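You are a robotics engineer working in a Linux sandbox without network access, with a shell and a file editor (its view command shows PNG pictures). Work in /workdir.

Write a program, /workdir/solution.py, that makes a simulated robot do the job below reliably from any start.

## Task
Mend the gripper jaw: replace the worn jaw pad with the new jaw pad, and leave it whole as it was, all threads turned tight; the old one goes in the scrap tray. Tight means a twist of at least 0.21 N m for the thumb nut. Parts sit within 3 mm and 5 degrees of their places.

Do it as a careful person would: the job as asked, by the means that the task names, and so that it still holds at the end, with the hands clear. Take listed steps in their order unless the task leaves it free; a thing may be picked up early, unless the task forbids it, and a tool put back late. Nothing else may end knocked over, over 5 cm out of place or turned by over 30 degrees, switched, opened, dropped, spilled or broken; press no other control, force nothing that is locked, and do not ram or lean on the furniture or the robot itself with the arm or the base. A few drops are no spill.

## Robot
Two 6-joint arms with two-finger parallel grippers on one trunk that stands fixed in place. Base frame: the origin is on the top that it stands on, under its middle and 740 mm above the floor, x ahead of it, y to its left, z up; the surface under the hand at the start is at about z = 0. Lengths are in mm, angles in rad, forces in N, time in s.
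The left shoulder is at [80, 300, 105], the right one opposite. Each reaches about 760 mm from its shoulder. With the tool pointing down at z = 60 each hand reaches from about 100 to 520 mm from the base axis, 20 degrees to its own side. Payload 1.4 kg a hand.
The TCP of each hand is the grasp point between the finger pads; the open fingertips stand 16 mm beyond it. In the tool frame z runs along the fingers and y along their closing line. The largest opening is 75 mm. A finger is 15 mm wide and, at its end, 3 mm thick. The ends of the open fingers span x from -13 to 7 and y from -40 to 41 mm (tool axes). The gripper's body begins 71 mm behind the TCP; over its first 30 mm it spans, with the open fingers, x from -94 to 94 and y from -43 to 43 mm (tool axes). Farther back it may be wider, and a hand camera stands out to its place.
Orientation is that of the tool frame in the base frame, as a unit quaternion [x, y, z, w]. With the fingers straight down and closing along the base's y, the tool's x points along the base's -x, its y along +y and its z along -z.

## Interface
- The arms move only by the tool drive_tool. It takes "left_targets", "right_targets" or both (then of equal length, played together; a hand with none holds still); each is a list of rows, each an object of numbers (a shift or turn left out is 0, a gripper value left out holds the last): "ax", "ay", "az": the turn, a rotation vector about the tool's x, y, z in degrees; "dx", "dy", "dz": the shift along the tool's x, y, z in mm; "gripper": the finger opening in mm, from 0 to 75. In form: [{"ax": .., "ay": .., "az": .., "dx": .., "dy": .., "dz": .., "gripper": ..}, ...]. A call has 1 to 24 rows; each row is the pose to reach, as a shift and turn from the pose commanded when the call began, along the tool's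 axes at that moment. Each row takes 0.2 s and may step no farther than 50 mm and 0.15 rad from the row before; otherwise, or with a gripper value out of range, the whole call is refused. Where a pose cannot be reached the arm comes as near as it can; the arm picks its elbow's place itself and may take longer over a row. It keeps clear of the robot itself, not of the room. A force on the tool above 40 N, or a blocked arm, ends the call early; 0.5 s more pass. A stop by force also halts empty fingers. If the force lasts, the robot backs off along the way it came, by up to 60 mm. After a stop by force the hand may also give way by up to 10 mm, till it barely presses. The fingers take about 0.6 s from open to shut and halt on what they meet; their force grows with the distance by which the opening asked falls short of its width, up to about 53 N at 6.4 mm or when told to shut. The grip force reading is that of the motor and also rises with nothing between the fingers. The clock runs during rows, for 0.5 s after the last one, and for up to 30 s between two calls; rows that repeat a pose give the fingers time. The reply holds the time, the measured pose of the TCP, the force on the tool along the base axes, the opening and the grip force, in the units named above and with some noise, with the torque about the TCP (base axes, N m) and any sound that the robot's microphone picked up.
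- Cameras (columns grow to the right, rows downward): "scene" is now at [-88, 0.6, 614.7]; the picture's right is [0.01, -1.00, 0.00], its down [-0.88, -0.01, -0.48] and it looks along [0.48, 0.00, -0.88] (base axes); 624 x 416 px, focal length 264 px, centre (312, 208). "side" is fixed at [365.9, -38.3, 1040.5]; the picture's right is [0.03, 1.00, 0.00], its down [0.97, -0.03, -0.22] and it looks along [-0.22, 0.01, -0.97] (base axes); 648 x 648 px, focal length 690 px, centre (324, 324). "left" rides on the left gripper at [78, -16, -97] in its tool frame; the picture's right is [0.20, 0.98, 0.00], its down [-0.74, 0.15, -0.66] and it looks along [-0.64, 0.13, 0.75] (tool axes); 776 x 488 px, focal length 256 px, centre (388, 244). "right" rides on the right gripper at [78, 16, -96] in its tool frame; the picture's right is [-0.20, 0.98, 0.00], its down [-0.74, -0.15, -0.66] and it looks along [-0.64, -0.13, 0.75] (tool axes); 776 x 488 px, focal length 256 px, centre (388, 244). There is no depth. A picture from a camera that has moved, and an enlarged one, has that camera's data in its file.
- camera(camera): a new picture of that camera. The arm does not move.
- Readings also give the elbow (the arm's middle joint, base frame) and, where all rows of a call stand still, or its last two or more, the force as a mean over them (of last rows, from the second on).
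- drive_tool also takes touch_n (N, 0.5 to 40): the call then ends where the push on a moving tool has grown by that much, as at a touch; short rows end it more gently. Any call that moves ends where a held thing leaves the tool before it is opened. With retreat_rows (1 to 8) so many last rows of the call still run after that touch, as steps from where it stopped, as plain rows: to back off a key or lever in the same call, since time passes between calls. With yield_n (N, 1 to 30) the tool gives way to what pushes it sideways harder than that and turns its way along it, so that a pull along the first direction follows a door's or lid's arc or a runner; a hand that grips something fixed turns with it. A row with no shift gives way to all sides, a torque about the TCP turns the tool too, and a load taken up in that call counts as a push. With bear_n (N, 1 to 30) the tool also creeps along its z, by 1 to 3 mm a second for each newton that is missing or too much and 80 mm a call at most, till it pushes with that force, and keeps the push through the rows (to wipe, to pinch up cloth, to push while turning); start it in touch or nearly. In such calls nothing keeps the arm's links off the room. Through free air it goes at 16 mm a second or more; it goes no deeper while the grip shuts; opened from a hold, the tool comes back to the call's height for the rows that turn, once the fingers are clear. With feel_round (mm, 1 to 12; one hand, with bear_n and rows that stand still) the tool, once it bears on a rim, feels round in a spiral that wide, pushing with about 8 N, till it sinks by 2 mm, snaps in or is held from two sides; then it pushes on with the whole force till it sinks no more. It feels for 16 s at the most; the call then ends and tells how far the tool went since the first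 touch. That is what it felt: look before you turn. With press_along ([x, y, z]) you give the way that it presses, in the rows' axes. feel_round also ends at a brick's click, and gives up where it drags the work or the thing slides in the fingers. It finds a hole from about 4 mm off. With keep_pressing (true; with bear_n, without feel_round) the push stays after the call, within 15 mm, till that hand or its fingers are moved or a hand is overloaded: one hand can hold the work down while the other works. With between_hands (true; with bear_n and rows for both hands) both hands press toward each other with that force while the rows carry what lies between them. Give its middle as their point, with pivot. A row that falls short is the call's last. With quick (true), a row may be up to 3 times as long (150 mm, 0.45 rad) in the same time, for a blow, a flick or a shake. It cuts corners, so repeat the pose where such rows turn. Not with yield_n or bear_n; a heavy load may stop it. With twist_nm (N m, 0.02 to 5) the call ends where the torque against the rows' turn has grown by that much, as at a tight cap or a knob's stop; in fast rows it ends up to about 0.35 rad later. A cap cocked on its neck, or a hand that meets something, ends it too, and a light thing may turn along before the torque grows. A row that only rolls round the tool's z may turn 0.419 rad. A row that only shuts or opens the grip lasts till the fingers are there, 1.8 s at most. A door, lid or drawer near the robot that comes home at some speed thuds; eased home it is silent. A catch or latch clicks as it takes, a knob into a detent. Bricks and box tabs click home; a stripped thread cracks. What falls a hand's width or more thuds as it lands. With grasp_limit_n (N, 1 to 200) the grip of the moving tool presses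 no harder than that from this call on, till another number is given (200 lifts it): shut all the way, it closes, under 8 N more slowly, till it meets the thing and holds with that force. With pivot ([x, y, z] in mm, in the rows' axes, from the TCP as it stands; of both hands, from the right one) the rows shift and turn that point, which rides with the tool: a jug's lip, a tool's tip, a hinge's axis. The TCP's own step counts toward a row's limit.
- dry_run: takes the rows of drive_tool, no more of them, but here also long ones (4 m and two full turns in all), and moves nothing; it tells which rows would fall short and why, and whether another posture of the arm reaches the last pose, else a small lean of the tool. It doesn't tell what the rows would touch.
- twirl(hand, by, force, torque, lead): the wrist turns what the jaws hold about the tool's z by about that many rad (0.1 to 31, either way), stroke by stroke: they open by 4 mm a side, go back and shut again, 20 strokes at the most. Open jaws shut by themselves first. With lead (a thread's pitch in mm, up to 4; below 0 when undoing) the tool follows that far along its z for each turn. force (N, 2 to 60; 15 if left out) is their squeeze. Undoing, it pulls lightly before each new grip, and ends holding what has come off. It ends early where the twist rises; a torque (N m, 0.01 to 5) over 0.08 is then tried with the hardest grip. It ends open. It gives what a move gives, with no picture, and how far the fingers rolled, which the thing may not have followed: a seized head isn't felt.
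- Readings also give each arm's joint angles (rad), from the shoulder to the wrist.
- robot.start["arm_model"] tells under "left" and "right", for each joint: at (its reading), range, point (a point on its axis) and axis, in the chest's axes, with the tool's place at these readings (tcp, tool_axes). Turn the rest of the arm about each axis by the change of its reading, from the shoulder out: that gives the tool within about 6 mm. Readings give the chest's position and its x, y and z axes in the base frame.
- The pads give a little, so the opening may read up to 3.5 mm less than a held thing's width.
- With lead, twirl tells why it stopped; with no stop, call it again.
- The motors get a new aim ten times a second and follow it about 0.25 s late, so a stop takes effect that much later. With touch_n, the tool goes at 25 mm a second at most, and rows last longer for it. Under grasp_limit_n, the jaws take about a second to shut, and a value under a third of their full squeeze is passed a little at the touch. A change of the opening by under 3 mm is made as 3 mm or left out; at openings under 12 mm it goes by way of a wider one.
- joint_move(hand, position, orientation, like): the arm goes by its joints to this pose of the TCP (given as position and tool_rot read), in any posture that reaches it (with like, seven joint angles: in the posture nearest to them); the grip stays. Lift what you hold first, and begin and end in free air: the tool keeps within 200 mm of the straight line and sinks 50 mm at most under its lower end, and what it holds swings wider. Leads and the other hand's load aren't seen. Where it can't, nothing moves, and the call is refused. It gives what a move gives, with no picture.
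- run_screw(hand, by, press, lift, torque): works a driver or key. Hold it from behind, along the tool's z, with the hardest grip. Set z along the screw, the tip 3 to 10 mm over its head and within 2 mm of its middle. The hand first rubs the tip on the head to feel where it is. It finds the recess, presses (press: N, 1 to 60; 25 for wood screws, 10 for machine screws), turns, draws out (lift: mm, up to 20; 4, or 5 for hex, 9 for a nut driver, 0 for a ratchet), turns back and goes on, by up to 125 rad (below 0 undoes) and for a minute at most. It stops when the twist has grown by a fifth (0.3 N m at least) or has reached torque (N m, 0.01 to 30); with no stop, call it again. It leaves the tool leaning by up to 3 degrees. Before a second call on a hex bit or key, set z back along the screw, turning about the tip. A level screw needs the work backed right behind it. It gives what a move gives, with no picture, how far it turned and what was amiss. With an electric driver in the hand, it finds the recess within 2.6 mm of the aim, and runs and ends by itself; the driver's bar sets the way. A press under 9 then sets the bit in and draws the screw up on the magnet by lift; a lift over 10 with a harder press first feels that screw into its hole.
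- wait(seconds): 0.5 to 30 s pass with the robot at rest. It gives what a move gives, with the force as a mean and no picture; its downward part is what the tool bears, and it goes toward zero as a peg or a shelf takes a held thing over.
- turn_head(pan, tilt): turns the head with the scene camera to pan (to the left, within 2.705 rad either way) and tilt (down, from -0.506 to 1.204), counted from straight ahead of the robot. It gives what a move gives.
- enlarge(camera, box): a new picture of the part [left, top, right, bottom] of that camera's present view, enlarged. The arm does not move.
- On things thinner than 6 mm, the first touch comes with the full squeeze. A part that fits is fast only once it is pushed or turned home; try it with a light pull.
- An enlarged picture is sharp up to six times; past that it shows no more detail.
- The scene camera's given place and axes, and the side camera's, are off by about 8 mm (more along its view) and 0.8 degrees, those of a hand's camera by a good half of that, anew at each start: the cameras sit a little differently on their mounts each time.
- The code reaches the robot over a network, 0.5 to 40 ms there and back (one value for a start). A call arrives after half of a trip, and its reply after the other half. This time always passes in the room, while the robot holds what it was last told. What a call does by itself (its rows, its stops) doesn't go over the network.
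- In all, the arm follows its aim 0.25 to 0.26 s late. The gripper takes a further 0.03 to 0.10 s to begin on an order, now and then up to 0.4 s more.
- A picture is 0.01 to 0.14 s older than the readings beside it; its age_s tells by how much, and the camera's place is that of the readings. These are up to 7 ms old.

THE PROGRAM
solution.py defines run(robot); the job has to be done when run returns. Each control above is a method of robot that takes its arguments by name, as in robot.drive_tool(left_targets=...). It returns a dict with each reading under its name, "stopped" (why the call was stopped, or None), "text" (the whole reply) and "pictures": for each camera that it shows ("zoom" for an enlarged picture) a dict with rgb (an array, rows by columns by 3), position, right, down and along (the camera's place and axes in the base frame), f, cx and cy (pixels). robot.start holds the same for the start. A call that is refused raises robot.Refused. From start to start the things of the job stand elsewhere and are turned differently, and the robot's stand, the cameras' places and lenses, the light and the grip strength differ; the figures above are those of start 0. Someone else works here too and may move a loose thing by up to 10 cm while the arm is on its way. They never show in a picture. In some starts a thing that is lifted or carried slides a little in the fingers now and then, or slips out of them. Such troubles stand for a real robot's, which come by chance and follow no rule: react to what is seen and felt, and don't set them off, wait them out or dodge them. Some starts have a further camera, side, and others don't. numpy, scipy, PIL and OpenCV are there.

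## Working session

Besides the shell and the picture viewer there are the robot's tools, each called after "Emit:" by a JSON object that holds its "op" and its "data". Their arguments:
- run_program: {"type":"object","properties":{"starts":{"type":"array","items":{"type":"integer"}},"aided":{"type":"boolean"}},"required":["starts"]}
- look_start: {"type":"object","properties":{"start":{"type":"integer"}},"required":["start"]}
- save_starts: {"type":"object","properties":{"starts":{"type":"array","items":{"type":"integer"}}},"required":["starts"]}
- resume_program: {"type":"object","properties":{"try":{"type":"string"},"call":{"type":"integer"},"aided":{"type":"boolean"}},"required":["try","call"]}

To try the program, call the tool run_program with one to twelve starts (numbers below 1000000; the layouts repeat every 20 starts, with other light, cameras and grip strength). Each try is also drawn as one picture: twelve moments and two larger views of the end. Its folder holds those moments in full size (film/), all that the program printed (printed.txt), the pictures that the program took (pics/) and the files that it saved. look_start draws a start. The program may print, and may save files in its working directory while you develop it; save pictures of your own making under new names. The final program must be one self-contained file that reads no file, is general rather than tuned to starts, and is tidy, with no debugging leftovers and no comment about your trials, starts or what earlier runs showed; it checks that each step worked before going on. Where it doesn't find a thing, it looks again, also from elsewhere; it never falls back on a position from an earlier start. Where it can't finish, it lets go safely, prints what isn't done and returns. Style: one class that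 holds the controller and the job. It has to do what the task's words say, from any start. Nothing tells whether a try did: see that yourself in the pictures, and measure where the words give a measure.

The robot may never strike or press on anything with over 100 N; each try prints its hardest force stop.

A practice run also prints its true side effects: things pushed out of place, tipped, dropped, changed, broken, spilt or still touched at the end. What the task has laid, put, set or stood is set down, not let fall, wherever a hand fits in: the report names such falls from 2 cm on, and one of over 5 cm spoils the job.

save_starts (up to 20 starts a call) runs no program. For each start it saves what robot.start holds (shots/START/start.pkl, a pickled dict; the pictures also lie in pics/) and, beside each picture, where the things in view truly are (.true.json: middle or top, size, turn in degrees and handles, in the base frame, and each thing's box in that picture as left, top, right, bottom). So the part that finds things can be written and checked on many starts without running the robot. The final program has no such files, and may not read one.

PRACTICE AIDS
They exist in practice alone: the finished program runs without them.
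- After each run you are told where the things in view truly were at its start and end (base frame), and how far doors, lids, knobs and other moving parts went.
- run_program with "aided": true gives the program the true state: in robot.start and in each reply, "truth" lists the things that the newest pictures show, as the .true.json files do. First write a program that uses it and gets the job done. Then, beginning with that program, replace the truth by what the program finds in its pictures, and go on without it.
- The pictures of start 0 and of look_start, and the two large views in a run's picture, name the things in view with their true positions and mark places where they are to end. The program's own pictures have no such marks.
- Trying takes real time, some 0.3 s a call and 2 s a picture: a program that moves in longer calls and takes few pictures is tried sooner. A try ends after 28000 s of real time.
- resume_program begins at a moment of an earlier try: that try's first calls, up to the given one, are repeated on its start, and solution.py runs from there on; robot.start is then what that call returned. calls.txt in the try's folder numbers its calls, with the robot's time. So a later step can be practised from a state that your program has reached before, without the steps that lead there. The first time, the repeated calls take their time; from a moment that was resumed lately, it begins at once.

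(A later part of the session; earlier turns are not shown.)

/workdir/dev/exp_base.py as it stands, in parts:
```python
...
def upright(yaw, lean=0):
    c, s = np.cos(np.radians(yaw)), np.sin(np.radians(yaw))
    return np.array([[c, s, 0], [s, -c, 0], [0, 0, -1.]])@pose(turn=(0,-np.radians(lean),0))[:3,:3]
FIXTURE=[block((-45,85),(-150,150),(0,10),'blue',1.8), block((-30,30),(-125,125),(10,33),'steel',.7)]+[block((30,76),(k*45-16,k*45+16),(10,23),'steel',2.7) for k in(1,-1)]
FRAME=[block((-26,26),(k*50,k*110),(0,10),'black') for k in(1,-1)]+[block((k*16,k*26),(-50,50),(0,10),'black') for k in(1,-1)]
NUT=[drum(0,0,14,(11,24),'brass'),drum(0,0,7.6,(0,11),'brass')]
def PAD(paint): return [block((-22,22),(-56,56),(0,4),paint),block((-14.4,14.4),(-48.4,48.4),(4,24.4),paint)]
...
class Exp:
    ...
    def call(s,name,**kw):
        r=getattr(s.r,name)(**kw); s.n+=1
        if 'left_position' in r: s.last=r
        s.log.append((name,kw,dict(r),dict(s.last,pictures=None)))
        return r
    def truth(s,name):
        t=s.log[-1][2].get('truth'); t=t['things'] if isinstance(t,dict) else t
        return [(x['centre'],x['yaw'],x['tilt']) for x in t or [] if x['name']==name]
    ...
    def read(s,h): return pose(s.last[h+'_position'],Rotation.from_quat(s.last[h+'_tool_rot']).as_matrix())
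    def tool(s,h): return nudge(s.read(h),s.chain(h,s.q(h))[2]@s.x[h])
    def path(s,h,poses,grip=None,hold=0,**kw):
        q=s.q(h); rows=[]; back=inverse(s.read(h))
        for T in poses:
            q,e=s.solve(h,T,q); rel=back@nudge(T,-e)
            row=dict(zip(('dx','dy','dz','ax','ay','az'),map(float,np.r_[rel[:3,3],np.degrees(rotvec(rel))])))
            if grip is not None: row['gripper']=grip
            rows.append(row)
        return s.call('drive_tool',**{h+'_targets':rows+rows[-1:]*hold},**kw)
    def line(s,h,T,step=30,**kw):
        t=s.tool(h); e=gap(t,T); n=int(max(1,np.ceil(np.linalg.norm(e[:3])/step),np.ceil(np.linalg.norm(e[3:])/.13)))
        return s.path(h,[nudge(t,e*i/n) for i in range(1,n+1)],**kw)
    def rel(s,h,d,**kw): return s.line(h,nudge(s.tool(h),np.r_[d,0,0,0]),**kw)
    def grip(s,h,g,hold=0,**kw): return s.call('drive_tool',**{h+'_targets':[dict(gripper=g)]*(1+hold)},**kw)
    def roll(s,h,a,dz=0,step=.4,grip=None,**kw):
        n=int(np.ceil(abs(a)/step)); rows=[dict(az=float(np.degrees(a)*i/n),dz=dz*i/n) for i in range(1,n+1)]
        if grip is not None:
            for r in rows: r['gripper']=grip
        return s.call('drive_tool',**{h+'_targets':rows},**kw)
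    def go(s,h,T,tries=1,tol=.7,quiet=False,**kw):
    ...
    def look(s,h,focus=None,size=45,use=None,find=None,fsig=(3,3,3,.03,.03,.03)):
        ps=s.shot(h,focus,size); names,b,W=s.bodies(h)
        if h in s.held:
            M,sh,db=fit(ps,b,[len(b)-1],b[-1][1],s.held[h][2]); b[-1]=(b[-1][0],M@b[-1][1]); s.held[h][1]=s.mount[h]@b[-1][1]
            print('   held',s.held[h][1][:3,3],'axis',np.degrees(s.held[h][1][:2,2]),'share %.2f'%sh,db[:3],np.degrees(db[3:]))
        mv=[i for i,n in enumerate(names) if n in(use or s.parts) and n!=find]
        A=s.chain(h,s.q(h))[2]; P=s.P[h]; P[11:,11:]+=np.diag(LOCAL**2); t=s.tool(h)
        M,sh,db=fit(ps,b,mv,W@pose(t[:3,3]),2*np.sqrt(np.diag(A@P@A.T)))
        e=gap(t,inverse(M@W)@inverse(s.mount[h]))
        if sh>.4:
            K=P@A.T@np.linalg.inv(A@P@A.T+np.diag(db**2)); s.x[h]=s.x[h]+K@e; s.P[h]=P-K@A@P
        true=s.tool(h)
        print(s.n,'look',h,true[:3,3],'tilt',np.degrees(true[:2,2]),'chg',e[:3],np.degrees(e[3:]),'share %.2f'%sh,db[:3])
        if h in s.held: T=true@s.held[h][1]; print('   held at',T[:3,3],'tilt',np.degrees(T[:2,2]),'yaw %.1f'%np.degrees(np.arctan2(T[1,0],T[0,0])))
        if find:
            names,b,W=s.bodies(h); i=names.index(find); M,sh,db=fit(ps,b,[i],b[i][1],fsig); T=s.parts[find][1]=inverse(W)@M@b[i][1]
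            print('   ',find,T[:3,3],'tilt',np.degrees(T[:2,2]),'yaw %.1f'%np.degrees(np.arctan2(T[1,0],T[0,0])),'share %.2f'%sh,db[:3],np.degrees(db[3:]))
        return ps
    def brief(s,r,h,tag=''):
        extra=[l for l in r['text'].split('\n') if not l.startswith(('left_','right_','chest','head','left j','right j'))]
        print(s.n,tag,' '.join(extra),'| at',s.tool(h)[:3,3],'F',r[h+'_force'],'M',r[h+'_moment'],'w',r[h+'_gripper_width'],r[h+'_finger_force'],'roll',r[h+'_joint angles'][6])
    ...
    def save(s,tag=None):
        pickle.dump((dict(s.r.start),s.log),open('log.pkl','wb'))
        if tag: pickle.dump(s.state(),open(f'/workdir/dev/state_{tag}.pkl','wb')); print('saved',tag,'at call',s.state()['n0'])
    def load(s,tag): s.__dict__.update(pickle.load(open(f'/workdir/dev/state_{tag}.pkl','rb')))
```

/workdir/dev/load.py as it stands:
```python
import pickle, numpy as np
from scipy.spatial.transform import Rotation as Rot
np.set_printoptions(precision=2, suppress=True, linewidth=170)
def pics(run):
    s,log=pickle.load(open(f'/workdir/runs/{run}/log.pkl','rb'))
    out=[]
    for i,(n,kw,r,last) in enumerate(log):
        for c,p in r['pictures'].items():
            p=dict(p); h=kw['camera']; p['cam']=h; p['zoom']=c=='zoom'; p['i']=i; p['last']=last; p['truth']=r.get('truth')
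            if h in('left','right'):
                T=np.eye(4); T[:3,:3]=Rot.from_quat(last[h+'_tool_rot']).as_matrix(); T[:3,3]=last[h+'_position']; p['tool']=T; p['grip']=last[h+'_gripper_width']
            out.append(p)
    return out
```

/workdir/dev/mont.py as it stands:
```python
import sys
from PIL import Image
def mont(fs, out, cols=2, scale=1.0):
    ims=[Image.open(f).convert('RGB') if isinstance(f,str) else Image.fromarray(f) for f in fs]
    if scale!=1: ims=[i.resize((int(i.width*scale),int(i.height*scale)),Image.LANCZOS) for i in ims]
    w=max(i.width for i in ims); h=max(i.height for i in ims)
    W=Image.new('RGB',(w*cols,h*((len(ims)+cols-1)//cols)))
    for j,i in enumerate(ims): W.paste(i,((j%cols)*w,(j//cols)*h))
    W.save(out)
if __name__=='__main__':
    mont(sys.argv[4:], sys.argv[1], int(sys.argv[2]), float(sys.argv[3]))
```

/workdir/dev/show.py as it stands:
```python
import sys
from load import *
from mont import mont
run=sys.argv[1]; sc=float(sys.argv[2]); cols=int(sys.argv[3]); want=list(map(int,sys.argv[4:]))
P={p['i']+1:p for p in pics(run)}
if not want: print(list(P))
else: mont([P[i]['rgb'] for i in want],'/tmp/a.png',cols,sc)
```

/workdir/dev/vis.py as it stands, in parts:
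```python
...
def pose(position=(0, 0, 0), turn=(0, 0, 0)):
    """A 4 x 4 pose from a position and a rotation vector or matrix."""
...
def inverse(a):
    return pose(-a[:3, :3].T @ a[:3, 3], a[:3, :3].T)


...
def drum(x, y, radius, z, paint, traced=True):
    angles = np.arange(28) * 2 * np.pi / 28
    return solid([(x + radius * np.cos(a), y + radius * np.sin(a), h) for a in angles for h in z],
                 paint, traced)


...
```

```bash
cd /workdir; head -32 runs/006_start0/printed.txt | cut -c1-200; echo; grep -E "^\[\(|nutleft|pull" runs/006_start0/printed.txt | cut -c1-110 | paste - - - | awk '{$1=$1};1' | sed 's/share.*\] \[(/ [(/; s/tilt.*yaw//' | cut -c1-190
```

```text
{'left': array([ 0.  , -0.03,  0.  ,  0.  ,  0.  ,  0.  ,  0.03,  0.01,  0.  ,  0.  ,  0.  ,  0.  ,  0.  ,  0.  ,  0.  ,  0.  ,  0.  ]), 'right': array([ 0.  , -0.03,  0.  ,  0.  ,  0.  ,  0.  ,  0.03
1 go left [270. 296. 130.] miss [ 3.18  1.63 -0.51] [-0.11  0.08 -0.34] F [3.9, -0.7, 2.2]  0
calib left [7.96 4.3  1.01] [-0.45 -0.25  0.27] share 1.00 [0.54 0.36 0.24]
4 go right [ 270. -296.  130.] miss [ 1.97 -0.24 -0.71] [ 0.11 -0.16 -0.  ] F [4.8, -0.8, 1.8]  0
calib right [-1.15 -0.47 -3.39] [ 0.24  0.35 -0.16] share 0.93 [0.58 0.34 0.24]
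7 go left [250.  60. 102.] miss [-3.65 -1.1   0.75] [-0.09  0.26  0.67] F [-4.8, 5.7, -2.8]  0
9 look left [244.55  54.53 105.67] tilt [-0.44 -1.83] chg [-1.8  -4.37  2.92] [-1.74  0.23  1.99] share 0.85 [0.11 0.13 0.16]
11 go left [250.  60.  92.] miss [ 1.21  0.17 -0.85] [ 0.15 -0.21 -0.16] F [1.1, -1.1, 0.4]  1
13 look left [251.45  60.76  90.33] tilt [0.32 0.28] chg [ 0.24  0.6  -0.85] [ 0.14 -0.13  0.14] share 0.74 [0.16 0.12 0.17]
16 go left [250.  60.  62.] miss [-0.14  0.15 -0.52] [ 0.25  0.04 -0.03] F [1.3, -2.2, 1.0]  3
18 look left [250.05  61.06  61.44] tilt [-0.15  0.46] chg [ 0.2   0.93 -0.04] [ 0.24  0.13 -0.06] share 0.71 [0.13 0.1  0.15]
22 go left [250.  60.  62.] miss [ 0.43  0.26 -0.87] [-0.07 -0.06  0.16] F [0.4, 0.5, -0.8]  3
saved nut0 at call 22
23 shut t: 16.9 | at [250.24  60.35  61.54] F [0.7, -2.1, -0.5] M [0.11, -0.02, 0.11] w 26.7 36.7 roll -1.347
24 turn t: 21.9 | at [250.82  60.02  61.09] F [2.4, -2.4, 0.2] M [0.18, 0.12, -0.09] w 26.7 36.9 roll 1.332
25 pull t: 22.6 | at [250.54  60.7   61.19] F [0.4, -2.3, -4.5] M [0.19, 0.16, -0.04] w 26.7 36.3 roll 1.332
27 look left [250.85  60.18  62.06] tilt [ 0.07 -0.06] chg [ 0.31 -0.52  0.88] [-0.32  0.17 -0.03] share 0.84 [0.12 0.08 0.13]
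    nutleft [250.77  60.45  42.56] tilt [0.25 0.12] yaw 0.0 share 0.96 [0.6  0.6  0.54] [1.43 1.34 1.65]
[([250.0, 60.0, 55.0], 79.0, 0), ([250.0, -120.0, 55.0], -90.0, 0)]
28 back t: 23.6 | at [251.23  59.7   61.66] F [0.4, -1.8, -0.1] M [0.11, -0.01, 0.03] w 26.7 36.7 roll 1.332
30 return t: 26.6 | at [248.82  63.2   62.03] F [2.1, -2.9, 0.9] M [0.01, -0.04, 0.05] w 43.5 0.0 roll -1.349
33 go left [250.    60.    61.56] miss [-0.58 -0.42  0.64] [-0.11 -0.05  0.02] F [-0.2, 1.4, 0.0]  2
34 shut t: 30.1 | at [249.12  59.96  62.33] F [-0.6, 2.4, 1.2] M [-0.01, -0.01, -0.05] w 27.0 35.7 roll -1.342
35 turn t: 35.0 | at [251.64  59.88  61.86] F [3.0, -2.6, 3.4] M [0.16, 0.18, -0.07] w 27.0 35.5 roll 1.326
36 pull t: 35.7 | at [251.35  60.27  62.06] F [3.7, -5.3, 1.1] M [0.18, 0.14, -0.06] w 27.0 36.3 roll 1.325
38 look left [251.    60.27  62.23] tilt [-0.24 -0.03] chg [-0.36  0.01  0.17] [-0.17  0.15  0.01] share 0.84 [0.12 0.08 0.13]
    nutleft [250.55  60.28  43.27] tilt [0.7  0.38] yaw -0.0 share 0.92 [0.42 0.42 0.42] [1.14 1.06 1.65]
[([250.0, 60.0, 56.0], -112.0, 0), ([250.0, -120.0, 55.0], -90.0, 0)]
39 back t: 36.8 | at [251.2   59.78  61.73] F [-0.9, -0.4, 2.4] M [0.11, 0.02, -0.01] w 27.0 36.0 roll 1.326
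41 return t: 39.8 | at [249.96  55.97  62.05] F [0.2, -1.6, 1.7] M [-0.07, 0.01, 0.1] w 44.1 0.0 roll -1.353
44 go left [250.    60.    62.27] miss [ 0.19  0.65 -0.39] [-0.09 -0.11  0.15] F [-1.6, 2.0, 1.6]  2
45 shut t: 43.3 | at [250.39  62.25  61.8 ] F [0.2, 1.6, 0.7] M [-0.27, -0.17, -0.03] w 27.0 36.8 roll -1.34

25 pull t: 22.6 | at [250.54 60.7 61.19] F [0.4, -2.3, -4.5] M [0.19, 0.16, -0.04] w 26.7 36.3 roll 1.332 nutleft [250.77 60.45 42.56]  0.0  [([250.0, 60.0, 55.0], 79.0, 0), ([250.0, -120.0,
36 pull t: 35.7 | at [251.35 60.27 62.06] F [3.7, -5.3, 1.1] M [0.18, 0.14, -0.06] w 27.0 36.3 roll 1.325 nutleft [250.55 60.28 43.27]  -0.0  [([250.0, 60.0, 56.0], -112.0, 0), ([250.0, -120
47 pull t: 49.0 | at [249.43 60.57 61.9 ] F [0.0, -2.5, -2.0] M [0.08, 0.1, 0.0] w 27.0 35.6 roll 1.339 nutleft [249.47 60.74 43.58]  -0.0  [([250.0, 60.0, 56.0], 56.0, 0), ([250.0, -120.0, 
58 pull t: 62.4 | at [248.3 59.15 62.02] F [1.3, -3.1, -0.3] M [0.07, 0.16, -0.09] w 26.7 35.8 roll 1.339 nutleft [249.8 60.66 44.07]  -0.0  [([250.0, 60.0, 57.0], -132.0, 0), ([250.0, -120.
69 pull t: 76.1 | at [249.66 59.51 62.37] F [0.1, -1.2, -7.4] M [-0.02, 0.02, -0.05] w 27.3 36.1 roll 1.332 nutleft [250.21 60.73 44.76]  -0.0  [([250.0, 60.0, 58.0], 37.0, 0), ([250.0, -120
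79 pull t: 88.7 | at [250.31 60.35 64.45] F [-0.7, 3.4, -1.5] M [-0.05, 0.03, -0.07] w 27.0 35.4 roll 1.34 nutleft [250.23 60.67 45.34]  -0.0  [([250.0, 60.0, 58.0], -154.0, 0), ([250.0, -12
90 pull t: 102.0 | at [252.63 61.45 65.16] F [2.4, -2.1, -0.5] M [-0.03, -0.02, -0.08] w 26.7 35.9 roll 1.33 nutleft [250.24 60.55 46.01]  -0.0  [([250.0, 60.0, 59.0], 17.0, 0), ([250.0, -12
101 pull t: 115.2 | at [253.27 62.35 65.22] F [0.1, 0.7, -2.0] M [0.18, 0.06, -0.03] w 27.3 36.5 roll 1.344 nutleft [250.35 60.52 46.6 ]  -0.0  [([250.0, 60.0, 59.0], -173.0, 0), ([250.0, -1
111 pull t: 128.4 | at [253.96 62.88 65.43] F [-1.1, 1.1, -5.8] M [0.05, 0.01, -0.1] w 26.7 35.2 roll 1.339 nutleft [250.65 60.69 46.94]  -0.1  [([250.0, 60.0, 60.0], -5.0, 0), ([250.0, -120
122 pull t: 141.4 | at [251.04 60.97 66.26] F [-1.8, 0.5, -5.1] M [-0.16, -0.13, -0.04] w 26.7 35.6 roll 1.3 nutleft [250.47 60.61 47.67]  -0.1  [([250.0, 60.0, 61.0], 167.0, 0), ([250.0, -1
133 pull t: 154.4 | at [249.58 60.07 67.35] F [1.6, -0.9, -4.9] M [-0.15, 0.01, -0.09] w 27.3 36.6 roll 1.34 nutleft [250.45 60.66 48.23]  -0.1  [([250.0, 60.0, 61.0], -23.0, 0), ([250.0, -1
144 pull t: 167.7 | at [253.24 61.32 67.86] F [1.8, -1.6, 0.0] M [0.13, -0.01, -0.03] w 26.7 35.4 roll 1.333 nutleft [250.75 60.72 48.61]  -0.0  [([250.0, 60.0, 62.0], 143.0, 0), ([250.0, -1
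155 pull t: 180.7 | at [252.39 60.61 69.17] F [1.3, 0.0, 1.9] M [-0.03, 0.06, -0.02] w 27.0 36.1 roll 1.337 nutleft [250.4 60.2 50.92]  -0.1  [([250.0, 60.0, 64.0], -47.0, 0), ([250.0, -120.
166 pull t: 193.9 | at [251.96 62.29 70.38] F [-0.2, -0.2, 0.5] M [0.04, -0.05, -0.04] w 27.3 35.6 roll 1.34 nutleft [250.09 60.46 49.77]  -0.2  [([250.0, 60.0, 63.0], 123.0, 2), ([250.0, -1
176 pull t: 207.3 | at [251.45 60.67 69.86] F [-0.8, 0.0, -1.6] M [-0.03, -0.06, 0.01] w 26.7 36.8 roll 1.34 nutleft [250.51 60.29 50.88]  -0.2  [([250.0, 60.0, 64.0], -67.0, 1), ([250.0, -1
187 pull t: 220.3 | at [250.4 61.25 70.01] F [-0.1, 1.4, -2.4] M [-0.03, -0.05, -0.04] w 27.0 36.1 roll 1.3 nutleft [250.11 60.75 49.6 ]  -0.2  [([250.0, 60.0, 62.0], 103.0, 1), ([250.0, -12
```

```bash
cd /workdir/dev; cat > e5.py <<'E'
def run(robot):
    s=Exp(robot); s.load('nut1'); h='left'
    try:
        N=np.array([250,60,68.6])
        s.brief(s.grip(h,0,grasp_limit_n=30),h,'shut')
        s.held[h]=[NUT,inverse(s.tool(h))@s.parts.pop('nutleft')[1],(2,1,2,.05,.05,.001)]
        s.brief(s.rel(h,[0,0,25],step=5),h,'lift')
        s.look(h,N,35)
        s.go(h,pose(N+[0,20,25],upright(110))); s.look(h,(250,60,50),25)
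        s.call('enlarge',camera='scene',box=[262,170,384,235])
        P=np.array([160,130,0.])
        s.go(h,pose(P+[0,0,80],upright(120))); s.go(h,pose(P+[0,0,35],upright(120)),2); s.look(h,P+[0,0,20],40)
        s.brief(s.rel(h,[0,0,-24],step=2,touch_n=4),h,'down')
        s.look(h,P+[0,0,20],40); print(s.truth('thumb nut'))
        s.brief(s.grip(h,44),h,'open'); s.parts['nutleft']=[NUT,s.tool(h)@s.held.pop(h)[1]]
        s.rel(h,[0,0,50]); s.look(h,P,40,find='nutleft',use=['fixture']); print(s.truth('thumb nut'))
        s.go(h,pose((270,250,130),upright(180)))
        h='right'; N=np.array([250,-120,62.])
        s.go(h,pose(N+[0,0,40],upright(-136)),grip=46); s.look(h,N)
        y0=-136-97
        s.go(h,pose(N+[0,0,30],upright(y0)),2); s.look(h,N)
        for i in range(12):
            s.go(h,pose(N,upright(y0)),2,tol=1)
            s.grip(h,0,grasp_limit_n=30)
            r=s.path(h,[pose(N+[0,0,.68*k/24],upright(y0+194*k/24)) for k in range(1,25)]); s.brief(r,h,'turn')
            N[2]+=.68
            if i>=8:
                s.brief(s.rel(h,[0,0,10],step=2,touch_n=8),h,'pull')
                s.look(h,N,find='nutright'); print(s.truth('thumb nut'))
                if s.parts['nutright'][1][2,3]>53: break
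                s.go(h,pose(N,upright(y0+194)))
            s.grip(h,44)
            s.roll(h,np.radians(194))
        s.held[h]=[NUT,inverse(s.tool(h))@s.parts.pop('nutright')[1],(2,1,2,.05,.05,.001)]
        s.brief(s.rel(h,[0,0,25],step=5),h,'lift')
        s.look(h,N,35)
        P=np.array([150,-150,0.])
        s.go(h,pose(P+[0,0,80],upright(-120))); s.go(h,pose(P+[0,0,35],upright(-120)),2); s.look(h,P+[0,0,20],40)
        s.brief(s.rel(h,[0,0,-24],step=2,touch_n=4),h,'down')
        s.look(h,P+[0,0,20],40); print(s.truth('thumb nut'))
        s.brief(s.grip(h,44),h,'open'); s.parts['nutright']=[NUT,s.tool(h)@s.held.pop(h)[1]]
        s.rel(h,[0,0,60]); s.look(h,P,40,find='nutright',use=['fixture']); print(s.truth('thumb nut'))
        s.go(h,pose((250,-100,90),upright(-90)),grip=70); s.look(h,(250,-120,50),25)
        s.go(h,pose((250,-30,90),upright(-90))); s.look(h,(250,-30,50),60)
    finally: s.save('nuts_off')
E
cat exp_base.py e5.py > ../solution.py
```

```text
(no output)
```

Emit:
{"op": "resume_program", "data": {"try": "006_start0", "call": 195, "aided": true}}

```text
start 0: the program ran to its end; ended at 404 s after 131 calls; force stops 0; side effects: none; picture: runs/007_start0/film.png
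truly, at the start (base frame, mm): new jaw pad middle [252.0, 298.0, 13.0], turned -57.0 degrees; clamp frame middle [250.0, -30.0, 38.0], turned -90.0 degrees; thumb nut middle [250.0, 60.0, 55.0], turned -90.0 degrees; thumb nut middle [250.0, -120.0, 55.0], turned -90.0 degrees; worn jaw pad middle [250.0, -30.0, 42.0], turned -90.0 degrees; jaw scrap top [260.0, -320.0, 4.0], turned -90.0 degrees; scrap tray middle [260.0, -320.0, 18.0], turned -90.0 degrees; marker pen middle [620.0, 440.0, 9.0], turned -75.0 degrees; leaflet middle [455.0, 8.0, 133.0], turned -86.0 degrees; folding rule middle [620.0, -510.0, 17.0], turned -97.0 degrees
truly, at the end (base frame, mm): new jaw pad middle [252.0, 298.0, 13.0], turned -57.0 degrees; clamp frame middle [251.0, -30.0, 38.0], turned -90.0 degrees; thumb nut middle [159.0, 132.0, 12.0], turned 178.0 degrees; thumb nut middle [152.0, -155.0, 12.0], turned -13.0 degrees; worn jaw pad middle [250.0, -30.0, 42.0], turned -90.0 degrees; jaw scrap top [260.0, -320.0, 4.0], turned -90.0 degrees; leaflet middle [455.0, 8.0, 133.0], turned -86.0 degrees; scrap tray middle [260.0, -320.0, 18.0], turned -90.0 degrees; marker pen middle [620.0, 440.0, 9.0], turned -75.0 degrees
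[159.0, 132.0, 12.0], 178.0, 0), ([251.0, -120.0, 68.0], 68.0, 3)]
111 lift t: 392.5 | at [ 249.23 -119.32  100.14] F [0.7, 2.9, -1.8] M [0.1, -0.01, -0.01] w 26.7 25.9 roll -1.625
   held [-0.2  -0.14 20.71] axis [ 0.4  -0.46] share 0.93 [0.32 0.31 0.27] [0.89 0.91 0.06]
113 look right [ 248.39 -117.96   99.6 ] tilt [-0.77  0.22] chg [-0.91  1.56 -0.61] [ 0.22 -0.01  0.04] share 0.65 [0.21 0.28 0.25]
   held at [ 248.05 -117.65   78.89] tilt [ 1.37 -0.12] yaw 0.1
114 go right [ 150. -150.   80.] miss [2.17 0.15 3.49] [-0.43 -0.67 -0.02] F [2.1, 0.5, -0.5]  0
116 go right [ 150. -150.   35.] miss [-0.58 -1.35 -0.25] [-0.05  0.05  0.  ] F [2.5, 2.6, -0.3]  1
   held [-0.17 -0.25 20.77] axis [ 0.19 -0.22] share 0.98 [0.35 0.35 0.32] [1.   1.05 0.06]
118 look right [ 149.92 -154.86   34.62] tilt [-0.11 -0.29] chg [ 1.33 -4.76 -0.38] [-0.57  0.12 -0.08] share 0.68 [1.   0.65 1.32]
   held at [ 150.18 -154.94   13.86] tilt [0.21 0.02] yaw -80.8
119 down t: 399.4 stopped in row 8 (right hand): the force on the tool changed by as much as was asked; the commanded pose now lies on the row's line, as far along as the tool got | at [ 148.92 -155.04   20.63] F [0.1, -0.1, 0.4] M [-0.05, -0.02, -0.01] w 26.7 25.8 roll -0.117
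   held [-0.17 -0.27 20.66] axis [ 0.64 -0.05] share 0.89 [0.55 0.58 0.44] [1.49 1.46 0.06]
121 look right [ 148.61 -156.72   20.91] tilt [ 0.18 -0.27] chg [-0.54 -2.41  0.68] [-0.43 -0.47 -0.13] share 0.72 [1.01 0.61 1.39]
   held at [ 149.   -156.8     0.25] tilt [-0.46 -0.31] yaw -80.9
[([159.0, 132.0, 12.0], 178.0, 0), ([152.0, -156.0, 12.0], -13.0, 1)]
122 open t: 400.6 | at [ 148.09 -156.32   20.99] F [0.9, -0.5, 0.1] M [0.01, -0.01, -0.01] w 43.8 0.0 roll -0.115
125 look right [ 149.46 -156.37   77.88] tilt [-0.42 -0.5 ] chg [ 0.88  2.04 -0.56] [0.35 0.69 0.38] share 0.91 [0.93 1.08 1.77]
    nutright [ 150.68 -157.66    0.36] tilt [-0.47 -0.26] yaw -81.2 share 0.93 [0.33 0.36 0.48] [1.25 1.1  1.51]
[([159.0, 132.0, 12.0], 178.0, 0), ([152.0, -155.0, 12.0], -13.0, 0)]
126 go right [ 250. -100.   90.] miss [-2.87 -0.64  4.72] [ 0.61 -0.16  0.04] F [-4.6, -2.9, -2.1]  0
128 look right [247.03 -98.14  95.21] tilt [0.44 0.62] chg [-0.1   2.63  0.51] [ 0.01 -0.35  0.14] share 0.67 [0.23 0.26 0.25]
129 go right [250. -30.  90.] miss [ 1.66  0.73 -1.13] [ 0.26 -0.26  0.08] F [-1.0, -4.5, -1.9]  0
131 look right [254.68 -31.86  90.1 ] tilt [0.38 0.76] chg [ 3.07 -2.83  1.27] [ 0.58 -0.11 -0.25] share 0.78 [0.11 0.23 0.18]
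saved nuts_off at call 326
```

```bash
cd /workdir; grep -E -A4 "pull|down" runs/007_start0/printed.txt | head -34 | cut -c1-250; cd dev; python3 show.py 007_start0 1 1;
```

```text
14 down t: 237.6 stopped in row 8 (left hand): the force on the tool changed by as much as was asked; the commanded pose now lies on the row's line, as far along as the tool got | at [158.91 131.25  23.73] F [-1.1, 0.4, -0.6] M [0.05, -0.02, 0.04] w 
   held [ 0.93  0.39 18.96] axis [-0.88 -0.78] share 0.86 [0.32 0.36 0.33] [1.   0.92 0.06]
16 look left [158.95 131.4   23.55] tilt [-0.38  0.14] chg [ 0.09  0.3  -0.43] [0.27 0.29 0.15] share 0.96 [1.19 1.06 1.41]
   held at [158.68 132.45   4.59] tilt [ 0.15 -1.29] yaw 75.0
[([160.0, 132.0, 17.0], 178.0, 1), ([250.0, -120.0, 55.0], -90.0, 0)]
--
79 pull t: 349.4 | at [ 248.44 -120.8    69.94] F [-0.8, -2.6, -5.1] M [0.02, -0.08, -0.13] w 27.0 30.2 roll -1.592
81 look right [ 247.78 -119.26   68.37] tilt [ 0.86 -0.27] chg [-0.68  1.57 -1.68] [ 0.07 -1.33 -0.17] share 0.61 [0.17 0.14 0.2 ]
    nutright [ 248.18 -119.03   47.69] tilt [-0.39  0.01] yaw 0.0 share 0.86 [0.52 0.59 0.51] [1.46 1.39 1.62]
[([159.0, 132.0, 12.0], 178.0, 0), ([250.0, -120.0, 61.0], -152.0, 0)]
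82 go right [ 250.   -120.     68.12] miss [-1.23  0.05  0.11] [-0.07  0.04  0.25] F [-2.0, -0.4, -1.6]  0
--
89 pull t: 363.4 | at [ 249.36 -120.39   70.02] F [-0.1, -1.9, -1.7] M [0.14, -0.11, -0.04] w 26.7 30.8 roll -1.618
91 look right [ 248.41 -119.67   70.09] tilt [-0.37 -0.36] chg [-1.01  0.75  0.07] [ 0.02 -0.34  0.12] share 0.60 [0.18 0.15 0.22]
    nutright [ 248.08 -118.92   48.21] tilt [-0.5  -0.07] yaw 0.0 share 0.92 [0.49 0.5  0.47] [1.28 1.28 1.62]
[([159.0, 132.0, 12.0], 178.0, 0), ([250.0, -120.0, 61.0], 40.0, 0)]
92 go right [ 250.  -120.    68.8] miss [-0.78  0.11  1.4 ] [-0.26  0.32 -0.12] F [-1.0, 0.9, 0.1]  0
--
98 pull t: 376.7 stopped in row 5 (right hand): the force on the tool changed by as much as was asked; the commanded pose now lies on the row's line, as far along as the tool got | at [ 246.99 -117.36   69.72] F [-1.1, -0.3, -0.4] M [0.15, -0.07, -0.
100 look right [ 247.05 -118.52   70.06] tilt [-1.07  0.54] chg [ 0.06 -1.2   0.38] [-0.21 -0.05 -0.09] share 0.57 [0.17 0.14 0.22]
    nutright [ 248.3  -119.1    49.13] tilt [-1.03  0.4 ] yaw 0.0 share 0.94 [0.42 0.45 0.44] [1.15 1.11 1.62]
[([159.0, 132.0, 12.0], 178.0, 0), ([250.0, -120.0, 62.0], -125.0, 0)]
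101 go right [ 250.   -120.     69.48] miss [-1.94  0.56  0.74] [ 0.57  0.81 -0.46] F [2.5, 4.3, 1.0]  0
--
108 pull t: 390.7 | at [ 248.7  -118.85   75.76] F [0.2, -0.5, -1.1] M [0.06, 0.03, 0.02] w 26.7 25.9 roll -1.621
110 look right [ 248.51 -118.9    75.65] tilt [-0.62  0.14] chg [-0.2  -0.05 -0.12] [ 0.01  0.03 -0.01] share 0.61 [0.19 0.17 0.22]
    nutright [ 248.52 -118.51   54.8 ] tilt [-0.03 -0.14] yaw 0.1 share 0.93 [0.47 0.45 0.43] [1.2  1.24 1.62]
[([159.0, 132.0, 12.0], 178.0, 0), ([251.0, -120.0, 68.0], 68.0, 3)]
111 lift t: 392.5 | at [ 249.23 -119.32  100.14] F [0.7, 2.9, -1.8] M [0.1, -0.01, -0.01] w 26.7 25.9 roll -1.625
--
119 down t: 399.4 stopped in row 8 (right hand): the force on the tool changed by as much as was asked; the commanded pose now lies on the row's line, as far along as the tool got | at [ 148.92 -155.04   20.63] F [0.1, -0.1, 0.4] M [-0.05, -0.02, -0.
   held [-0.17 -0.27 20.66] axis [ 0.64 -0.05] share 0.89 [0.55 0.58 0.44] [1.49 1.46 0.06]
121 look right [ 148.61 -156.72   20.91] tilt [ 0.18 -0.27] chg [-0.54 -2.41  0.68] [-0.43 -0.47 -0.13] share 0.72 [1.01 0.61 1.39]
   held at [ 149.   -156.8     0.25] tilt [-0.46 -0.31] yaw -80.9
[3, 4, 6, 7, 8, 12, 13, 15, 16, 19, 20, 23, 24, 27, 28, 80, 81, 90, 91, 99, 100, 109, 110, 112, 113, 117, 118, 120, 121, 124, 125, 127, 128, 130, 131]
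```

```bash
cd /workdir/dev; python3 show.py 007_start0 0.7 2 4 7 128 131 99 100
```

```text
(no output)
```

View /tmp/a.png

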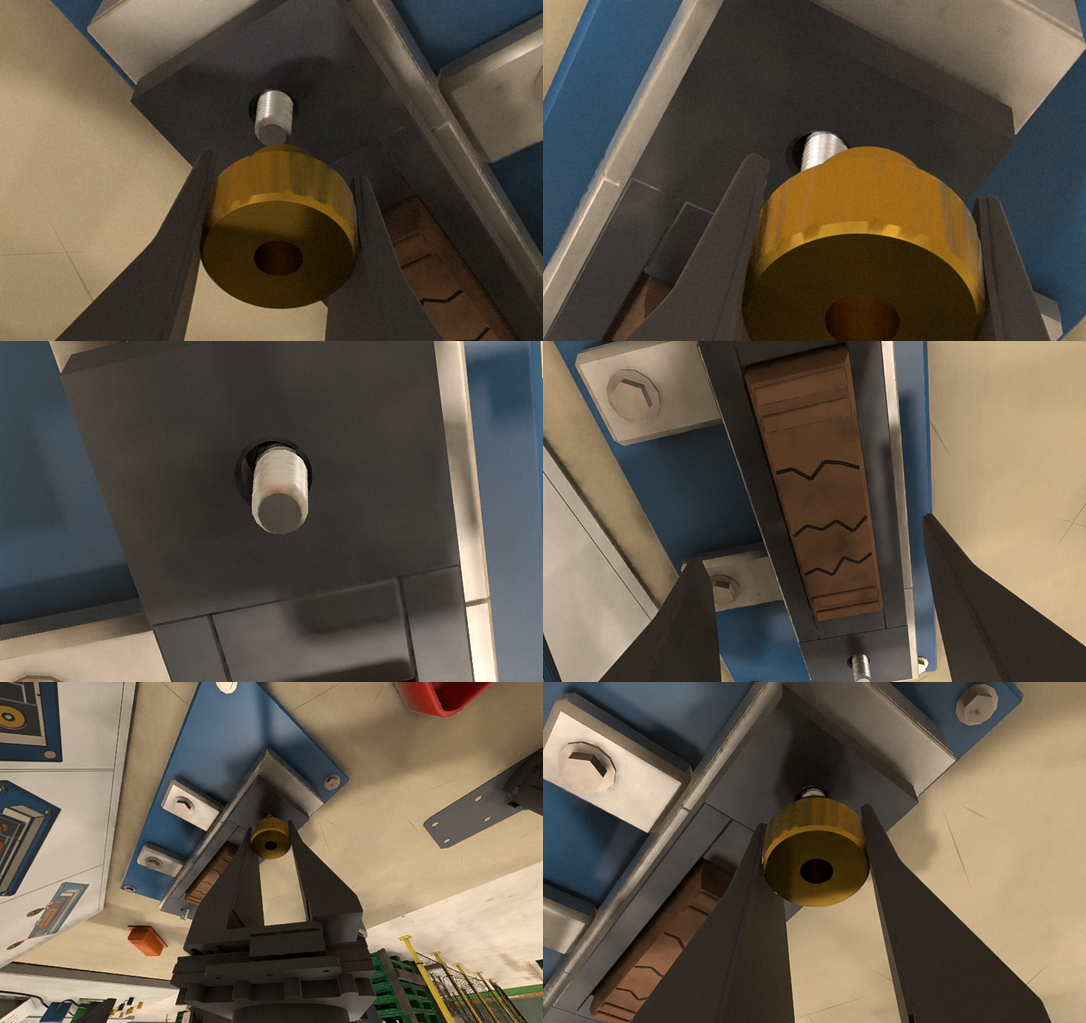

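```bash
cd /workdir/dev; python3 - <<'E'
import re
s=open('exp_base.py').read()
s=s.replace("for k in(1,-1)]\nFRAME","for k in(1,-1)]+[drum(0,k*90,3.9,(33,54.5),'steel') for k in(1,-1)]\nFRAME",1)
s=s.replace("n in(use or s.parts)","n in(use or ['fixture'])")
s=s.replace("def load(s,tag): s.__dict__.update(pickle.load(open(f'/workdir/dev/state_{tag}.pkl','rb')))","def load(s,tag): s.__dict__.update(pickle.load(open(f'/workdir/dev/state_{tag}.pkl','rb'))); s.parts['fixture'][0]=FIXTURE")
s=s.replace("extra=[l for","extra=[l[:70] for")
open('exp_base.py','w').write(s)
E
cat > e6.py <<'E'
def run(robot):
    s=Exp(robot); s.load('nuts_off'); h='right'
    flat=(2,2,.2,.002,.002,.02)
    try:
        C=np.array([250,-30,0.]); R=upright(-90)
        s.go(h,pose(C+[0,0,70],R),2,grip=66); s.look(h,C+[0,0,43],60,find='frame',fsig=flat)
        s.go(h,pose(C+[0,0,51],R),3); s.look(h,C+[0,0,43],60,find='frame',fsig=flat)
        s.go(h,pose(C+[0,0,50.5],R),3)
        s.brief(s.grip(h,0,grasp_limit_n=200),h,'shut')
        s.held[h]=[FRAME,inverse(s.tool(h))@s.parts.pop('frame')[1],(2,2,2,.03,.02,.02)]
        s.look(h,C+[0,0,43],60)
        for z in(56,62,70,82):
            s.brief(s.line(h,pose(C+[0,0,z],R),step=2),h,'lift')
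            s.look(h,C+[0,0,43],60); print(s.truth('clamp frame'),s.truth('worn jaw pad'))
        s.brief(s.call('wait',seconds=1),h)
        s.call('enlarge',camera='scene',box=[262,170,384,235])
        P=np.array([140,-10,0.])
        s.go(h,pose(P+[0,0,85],R)); s.go(h,pose(P+[0,0,30],R),2); s.look(h,P+[0,0,20],60)
        s.brief(s.rel(h,[0,0,-17],step=2,touch_n=10),h,'down')
        s.look(h,P+[0,0,10],60); print(s.truth('clamp frame'))
        s.brief(s.grip(h,66),h,'open'); s.parts['frame']=[FRAME,s.tool(h)@s.held.pop(h)[1]]
        s.rel(h,[0,0,70]); s.look(h,P,80,find='frame')
        s.go(h,pose(C+[0,0,85],R),2,grip=48); s.look(h,C+[0,0,43],60,find='old',fsig=flat)
        s.go(h,pose(C+[0,0,53],R),3); s.look(h,C+[0,0,43],60,find='old',fsig=flat)
        s.brief(s.grip(h,0,grasp_limit_n=25),h,'shut')
        s.held[h]=[PAD('brown'),inverse(s.tool(h))@s.parts.pop('old')[1],(2,2,2,.03,.02,.02)]
        s.brief(s.line(h,pose(C+[0,0,90],R),step=4),h,'lift'); s.look(h,C+[0,0,43],60); print(s.truth('worn jaw pad'))
        s.save('pad_up')
        s.go(h,pose(C+[-60,-60,95],upright(-120))); s.look(h,C+[0,0,33],70)
        s.call('enlarge',camera='scene',box=[262,170,384,235])
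        s.call('enlarge',camera='side',box=[240,360,420,470])
    finally: s.save()
E
cat exp_base.py e6.py > ../solution.py
```

```text
(no output)
```

Emit:
{"op": "resume_program", "data": {"try": "007_start0", "call": 326, "aided": true}}

```text
start 0: the program ran to its end; ended at 440 s after 58 calls; force stops 0; side effects: jaw pad worn is still touched; picture: runs/008_start0/film.png
truly, at the start (base frame, mm): new jaw pad middle [252.0, 298.0, 13.0], turned -57.0 degrees; clamp frame middle [250.0, -30.0, 38.0], turned -90.0 degrees; thumb nut middle [250.0, 60.0, 55.0], turned -90.0 degrees; thumb nut middle [250.0, -120.0, 55.0], turned -90.0 degrees; worn jaw pad middle [250.0, -30.0, 42.0], turned -90.0 degrees; jaw scrap top [260.0, -320.0, 4.0], turned -90.0 degrees; scrap tray middle [260.0, -320.0, 18.0], turned -90.0 degrees; marker pen middle [620.0, 440.0, 9.0], turned -75.0 degrees; leaflet middle [455.0, 8.0, 133.0], turned -86.0 degrees; folding rule middle [620.0, -510.0, 17.0], turned -97.0 degrees
truly, at the end (base frame, mm): new jaw pad middle [252.0, 298.0, 13.0], turned -57.0 degrees; clamp frame middle [140.0, -8.0, 5.0], turned -90.0 degrees; thumb nut middle [159.0, 132.0, 12.0], turned 178.0 degrees; thumb nut middle [152.0, -155.0, 12.0], turned -13.0 degrees; worn jaw pad middle [189.0, -88.0, 90.0], turned -120.0 degrees; jaw scrap top [260.0, -320.0, 4.0], turned -90.0 degrees; scrap tray middle [260.0, -320.0, 18.0], turned -90.0 degrees; leaflet middle [455.0, 8.0, 133.0], turned -86.0 degrees; marker pen middle [620.0, 440.0, 9.0], turned -75.0 degrees
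0.29 -0.38] chg [-1.05  0.01 -1.6 ] [-0.31  0.65  0.43] share 0.98 [0.72 2.01 1.13]
   held at [139.67 -10.76  11.73] tilt [0.58 0.94] yaw -0.1
34 down t: 426.4 | at [140.04  -8.34  18.72] F [-2.5, 0.4, 2.9] M [0.07, -0.09, -0.04] w 51.6 52.9 roll -0.304
   held [-0.07 -0.13 17.49] axis [-0.44 -0.36] share 0.58 [0.13 0.18 0.35] [0.26 0.91 0.09]
36 look right [139.93  -8.34  18.44] tilt [-0.29 -0.2 ] chg [-0.17  0.   -0.77] [-0.17  0.26  0.25] share 0.99 [0.68 2.3  1.25]
   held at [139.98  -8.33   0.94] tilt [0.65 0.64] yaw 0.1
[([140.0, -8.0, 5.0], -90.0, 0)]
37 open t: 427.5 | at [137.43  -8.07  19.25] F [-1.4, -0.1, 2.9] M [0.0, -0.08, 0.0] w 65.4 0.0 roll -0.302
40 look right [139.21  -8.05  82.26] tilt [-0.81 -0.57] chg [-0.78  1.09 -1.03] [-0.12 -0.05 -0.1 ] share 0.96 [0.31 1.09 1.1 ]
    frame [139.76  -8.66   1.92] tilt [-0.44 -0.19] yaw 0.2 share 0.71 [0.16 0.21 0.48] [0.36 1.18 0.1 ]
42 go right [250. -30.  85.] miss [-0.48  0.3   1.22] [-0.03 -0.45  0.06] F [-1.5, -2.3, -0.3]  1
44 look right [250.63 -30.45  87.85] tilt [0.77 0.12] chg [ 1.19 -0.83  1.71] [ 0.2  -0.37 -0.16] share 0.94 [0.23 0.36 0.23]
    old [248.61 -29.88  29.05] tilt [ 0.   -0.01] yaw -0.1 share 0.56 [0.08 0.31 0.2 ] [0.11 0.11 0.16]
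47 go right [250. -30.  53.] miss [-0.24 -0.68 -1.76] [-0.4   0.35  0.02] F [-0.9, -0.7, -1.5]  2
49 look right [249.94 -31.2   51.04] tilt [-0.36 -0.52] chg [ 0.19 -0.58 -0.22] [-0.18  0.01  0.06] share 0.95 [0.14 0.27 0.22]
    old [248.85 -29.59  29.16] tilt [ 0.02 -0.03] yaw -0.3 share 0.61 [0.08 0.37 0.19] [0.11 0.11 0.14]
50 shut t: 435.4 | at [250.41 -30.3   51.33] F [2.4, 3.3, 0.0] M [-0.01, 0.04, 0.0] w 28.8 25.3 roll -0.614
51 lift t: 437.9 | at [250.31 -29.72  84.77] F [-0.4, 0.8, -2.2] M [0.01, -0.01, 0.02] w 28.8 24.5 roll -0.614
   held [-1.11 -0.71 24.96] axis [0.94 0.73] share 0.94 [0.11 0.1  0.44] [0.71 0.6  0.17]
53 look right [249.93 -29.43  84.7 ] tilt [-0.49 -0.1 ] chg [-0.45  0.34 -0.08] [ 0.24  0.05 -0.08] share 0.93 [0.32 0.29 0.28]
   held at [250.43 -28.36  59.72] tilt [-0.24 -0.84] yaw 0.1
[([250.0, -29.0, 76.0], -90.0, 0)]
saved pad_up at call 379
54 go right [190. -90.  95.] miss [-0.48  1.87  4.59] [ 0.67 -0.28  0.3 ] F [2.6, 3.1, 0.7]  0
   held [-1.75 -0.53 24.69] axis [3.83 1.31] share 0.87 [0.11 0.33 0.37] [0.69 0.39 0.25]
56 look right [189.02 -87.89  99.6 ] tilt [-0.08  0.35] chg [-0.66  0.39  0.08] [-0.49  0.52 -0.  ] share 0.90 [0.46 0.66 0.7 ]
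   held at [190.31 -86.47  74.92] tilt [-2.95 -3.02] yaw -28.9
```

```bash
cd /workdir; head -34 runs/008_start0/printed.txt | cut -c1-200 | grep -v " go "; cd dev; python3 show.py 008_start0 0.7 2 13 25 55 56 57 58
```

```text
4 look right [250.01 -31.03  68.61] tilt [-1.18 -0.71] chg [ 1.22 -0.06 -0.11] [-0.04  0.92  0.08] share 0.92 [0.23 0.22 0.27]
    frame [251.06 -29.13  33.02] tilt [-0.   -0.01] yaw -0.0 share 0.87 [0.06 0.36 0.16] [0.11 0.11 0.07]
9 look right [250.94 -28.62  49.86] tilt [-0.14 -0.01] chg [ 1.39  0.14 -0.12] [-0.01  0.36 -0.06] share 0.97 [0.18 0.2  0.31]
    frame [251.01 -29.15  33.04] tilt [0.   0.01] yaw 0.0 share 0.77 [0.06 0.53 0.16] [0.11 0.11 0.08]
12 shut t: 412.0 | at [249.57 -30.42  50.36] F [0.5, 0.1, 0.4] M [-0.11, 0.02, -0.01] w 51.6 53.1 roll -0.609
   held [-1.87 -0.23 17.75] axis [ 0.43 -1.7 ] share 0.59 [0.17 0.55 0.54] [0.46 1.06 0.13]
14 look right [249.52 -30.51  50.37] tilt [ 0.16 -0.12] chg [-0.06 -0.11  0.01] [-0.08  0.17  0.01] share 0.94 [0.22 0.24 0.32]
   held at [249.78 -28.68  32.62] tilt [ 1.55 -0.3 ] yaw 0.5
15 lift t: 413.4 | at [250.03 -30.81  51.75] F [-0.6, -0.9, -1.5] M [-0.01, -0.01, -0.01] w 51.6 53.1 roll -0.609
   held [-0.98 -0.06 16.87] axis [ 0.75 -2.62] share 0.62 [0.17 0.37 0.53] [0.42 1.06 0.12]
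17 look right [249.59 -30.03  51.7 ] tilt [-0.01 -0.09] chg [-0.48  0.85 -0.06] [0.07 0.02 0.25] share 0.93 [0.22 0.24 0.33]
   held at [249.64 -29.08  34.82] tilt [ 2.63 -0.65] yaw 0.4
[([250.0, -30.0, 39.0], -90.0, 0)] [([250.0, -30.0, 42.0], -90.0, 0)]
18 lift t: 415.3 | at [250.03 -29.66  59.65] F [-0.6, -0.4, -2.7] M [-0.01, -0.05, 0.01] w 51.6 53.0 roll -0.611
   held [-0.93  0.16 16.1 ] axis [ 0.33 -2.88] share 0.63 [0.16 0.51 0.48] [0.33 1.07 0.09]
20 look right [249.66 -29.41  59.67] tilt [-0.22 -0.26] chg [-0.42  0.28  0.02] [ 0.13 -0.06  0.04] share 0.95 [0.24 0.27 0.31]
   held at [249.42 -28.55  43.56] tilt [ 3.1  -0.05] yaw 0.3
[([250.0, -29.0, 47.0], -90.0, 0)] [([250.0, -30.0, 42.0], -90.0, 0)]
21 lift t: 417.2 | at [249.42 -30.12  70.49] F [1.3, 0.6, -3.8] M [-0.01, -0.02, 0.0] w 51.6 52.8 roll -0.606
   held [-0.17  0.17 16.17] axis [ 0.48 -2.08] share 0.56 [0.14 0.18 0.32] [0.23 0.81 0.13]
23 look right [249.29 -29.91  70.3 ] tilt [0.01 0.1 ] chg [-0.2   0.27 -0.24] [ 0.02  0.2  -0.12] share 0.94 [0.55 0.38 0.38]
   held at [249.12 -29.72  54.13] tilt [ 2.07 -0.58] yaw -0.1
[([249.0, -30.0, 58.0], -90.0, 0)] [([250.0, -30.0, 42.0], -90.0, 0)]
24 lift t: 419.2 | at [249.44 -28.07  82.85] F [-2.1, -4.8, -4.9] M [0.04, -0.04, 0.03] w 51.6 52.9 roll -0.604
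   held [-0.3  -0.11 16.53] axis [ 0.75 -0.51] share 0.75 [0.08 0.15 0.26] [0.19 0.52 0.1 ]
26 look right [249.81 -28.27  82.86] tilt [-0.08  0.11] chg [ 0.59 -0.26  0.01] [ 0.01 -0.13 -0.16] share 0.96 [0.65 0.43 0.39]
   held at [249.9  -27.94  66.33] tilt [ 0.59 -0.86] yaw -0.1
[([250.0, -28.0, 71.0], -90.0, 0)] [([250.0, -30.0, 42.0], -90.0, 0)]
27  t: 420.9 | at [250.51 -28.47  82.77] F [0.0, -0.7, -3.7] M [-0.01, 0.0, 0.04] w 51.6 53.0 roll -0.606
```

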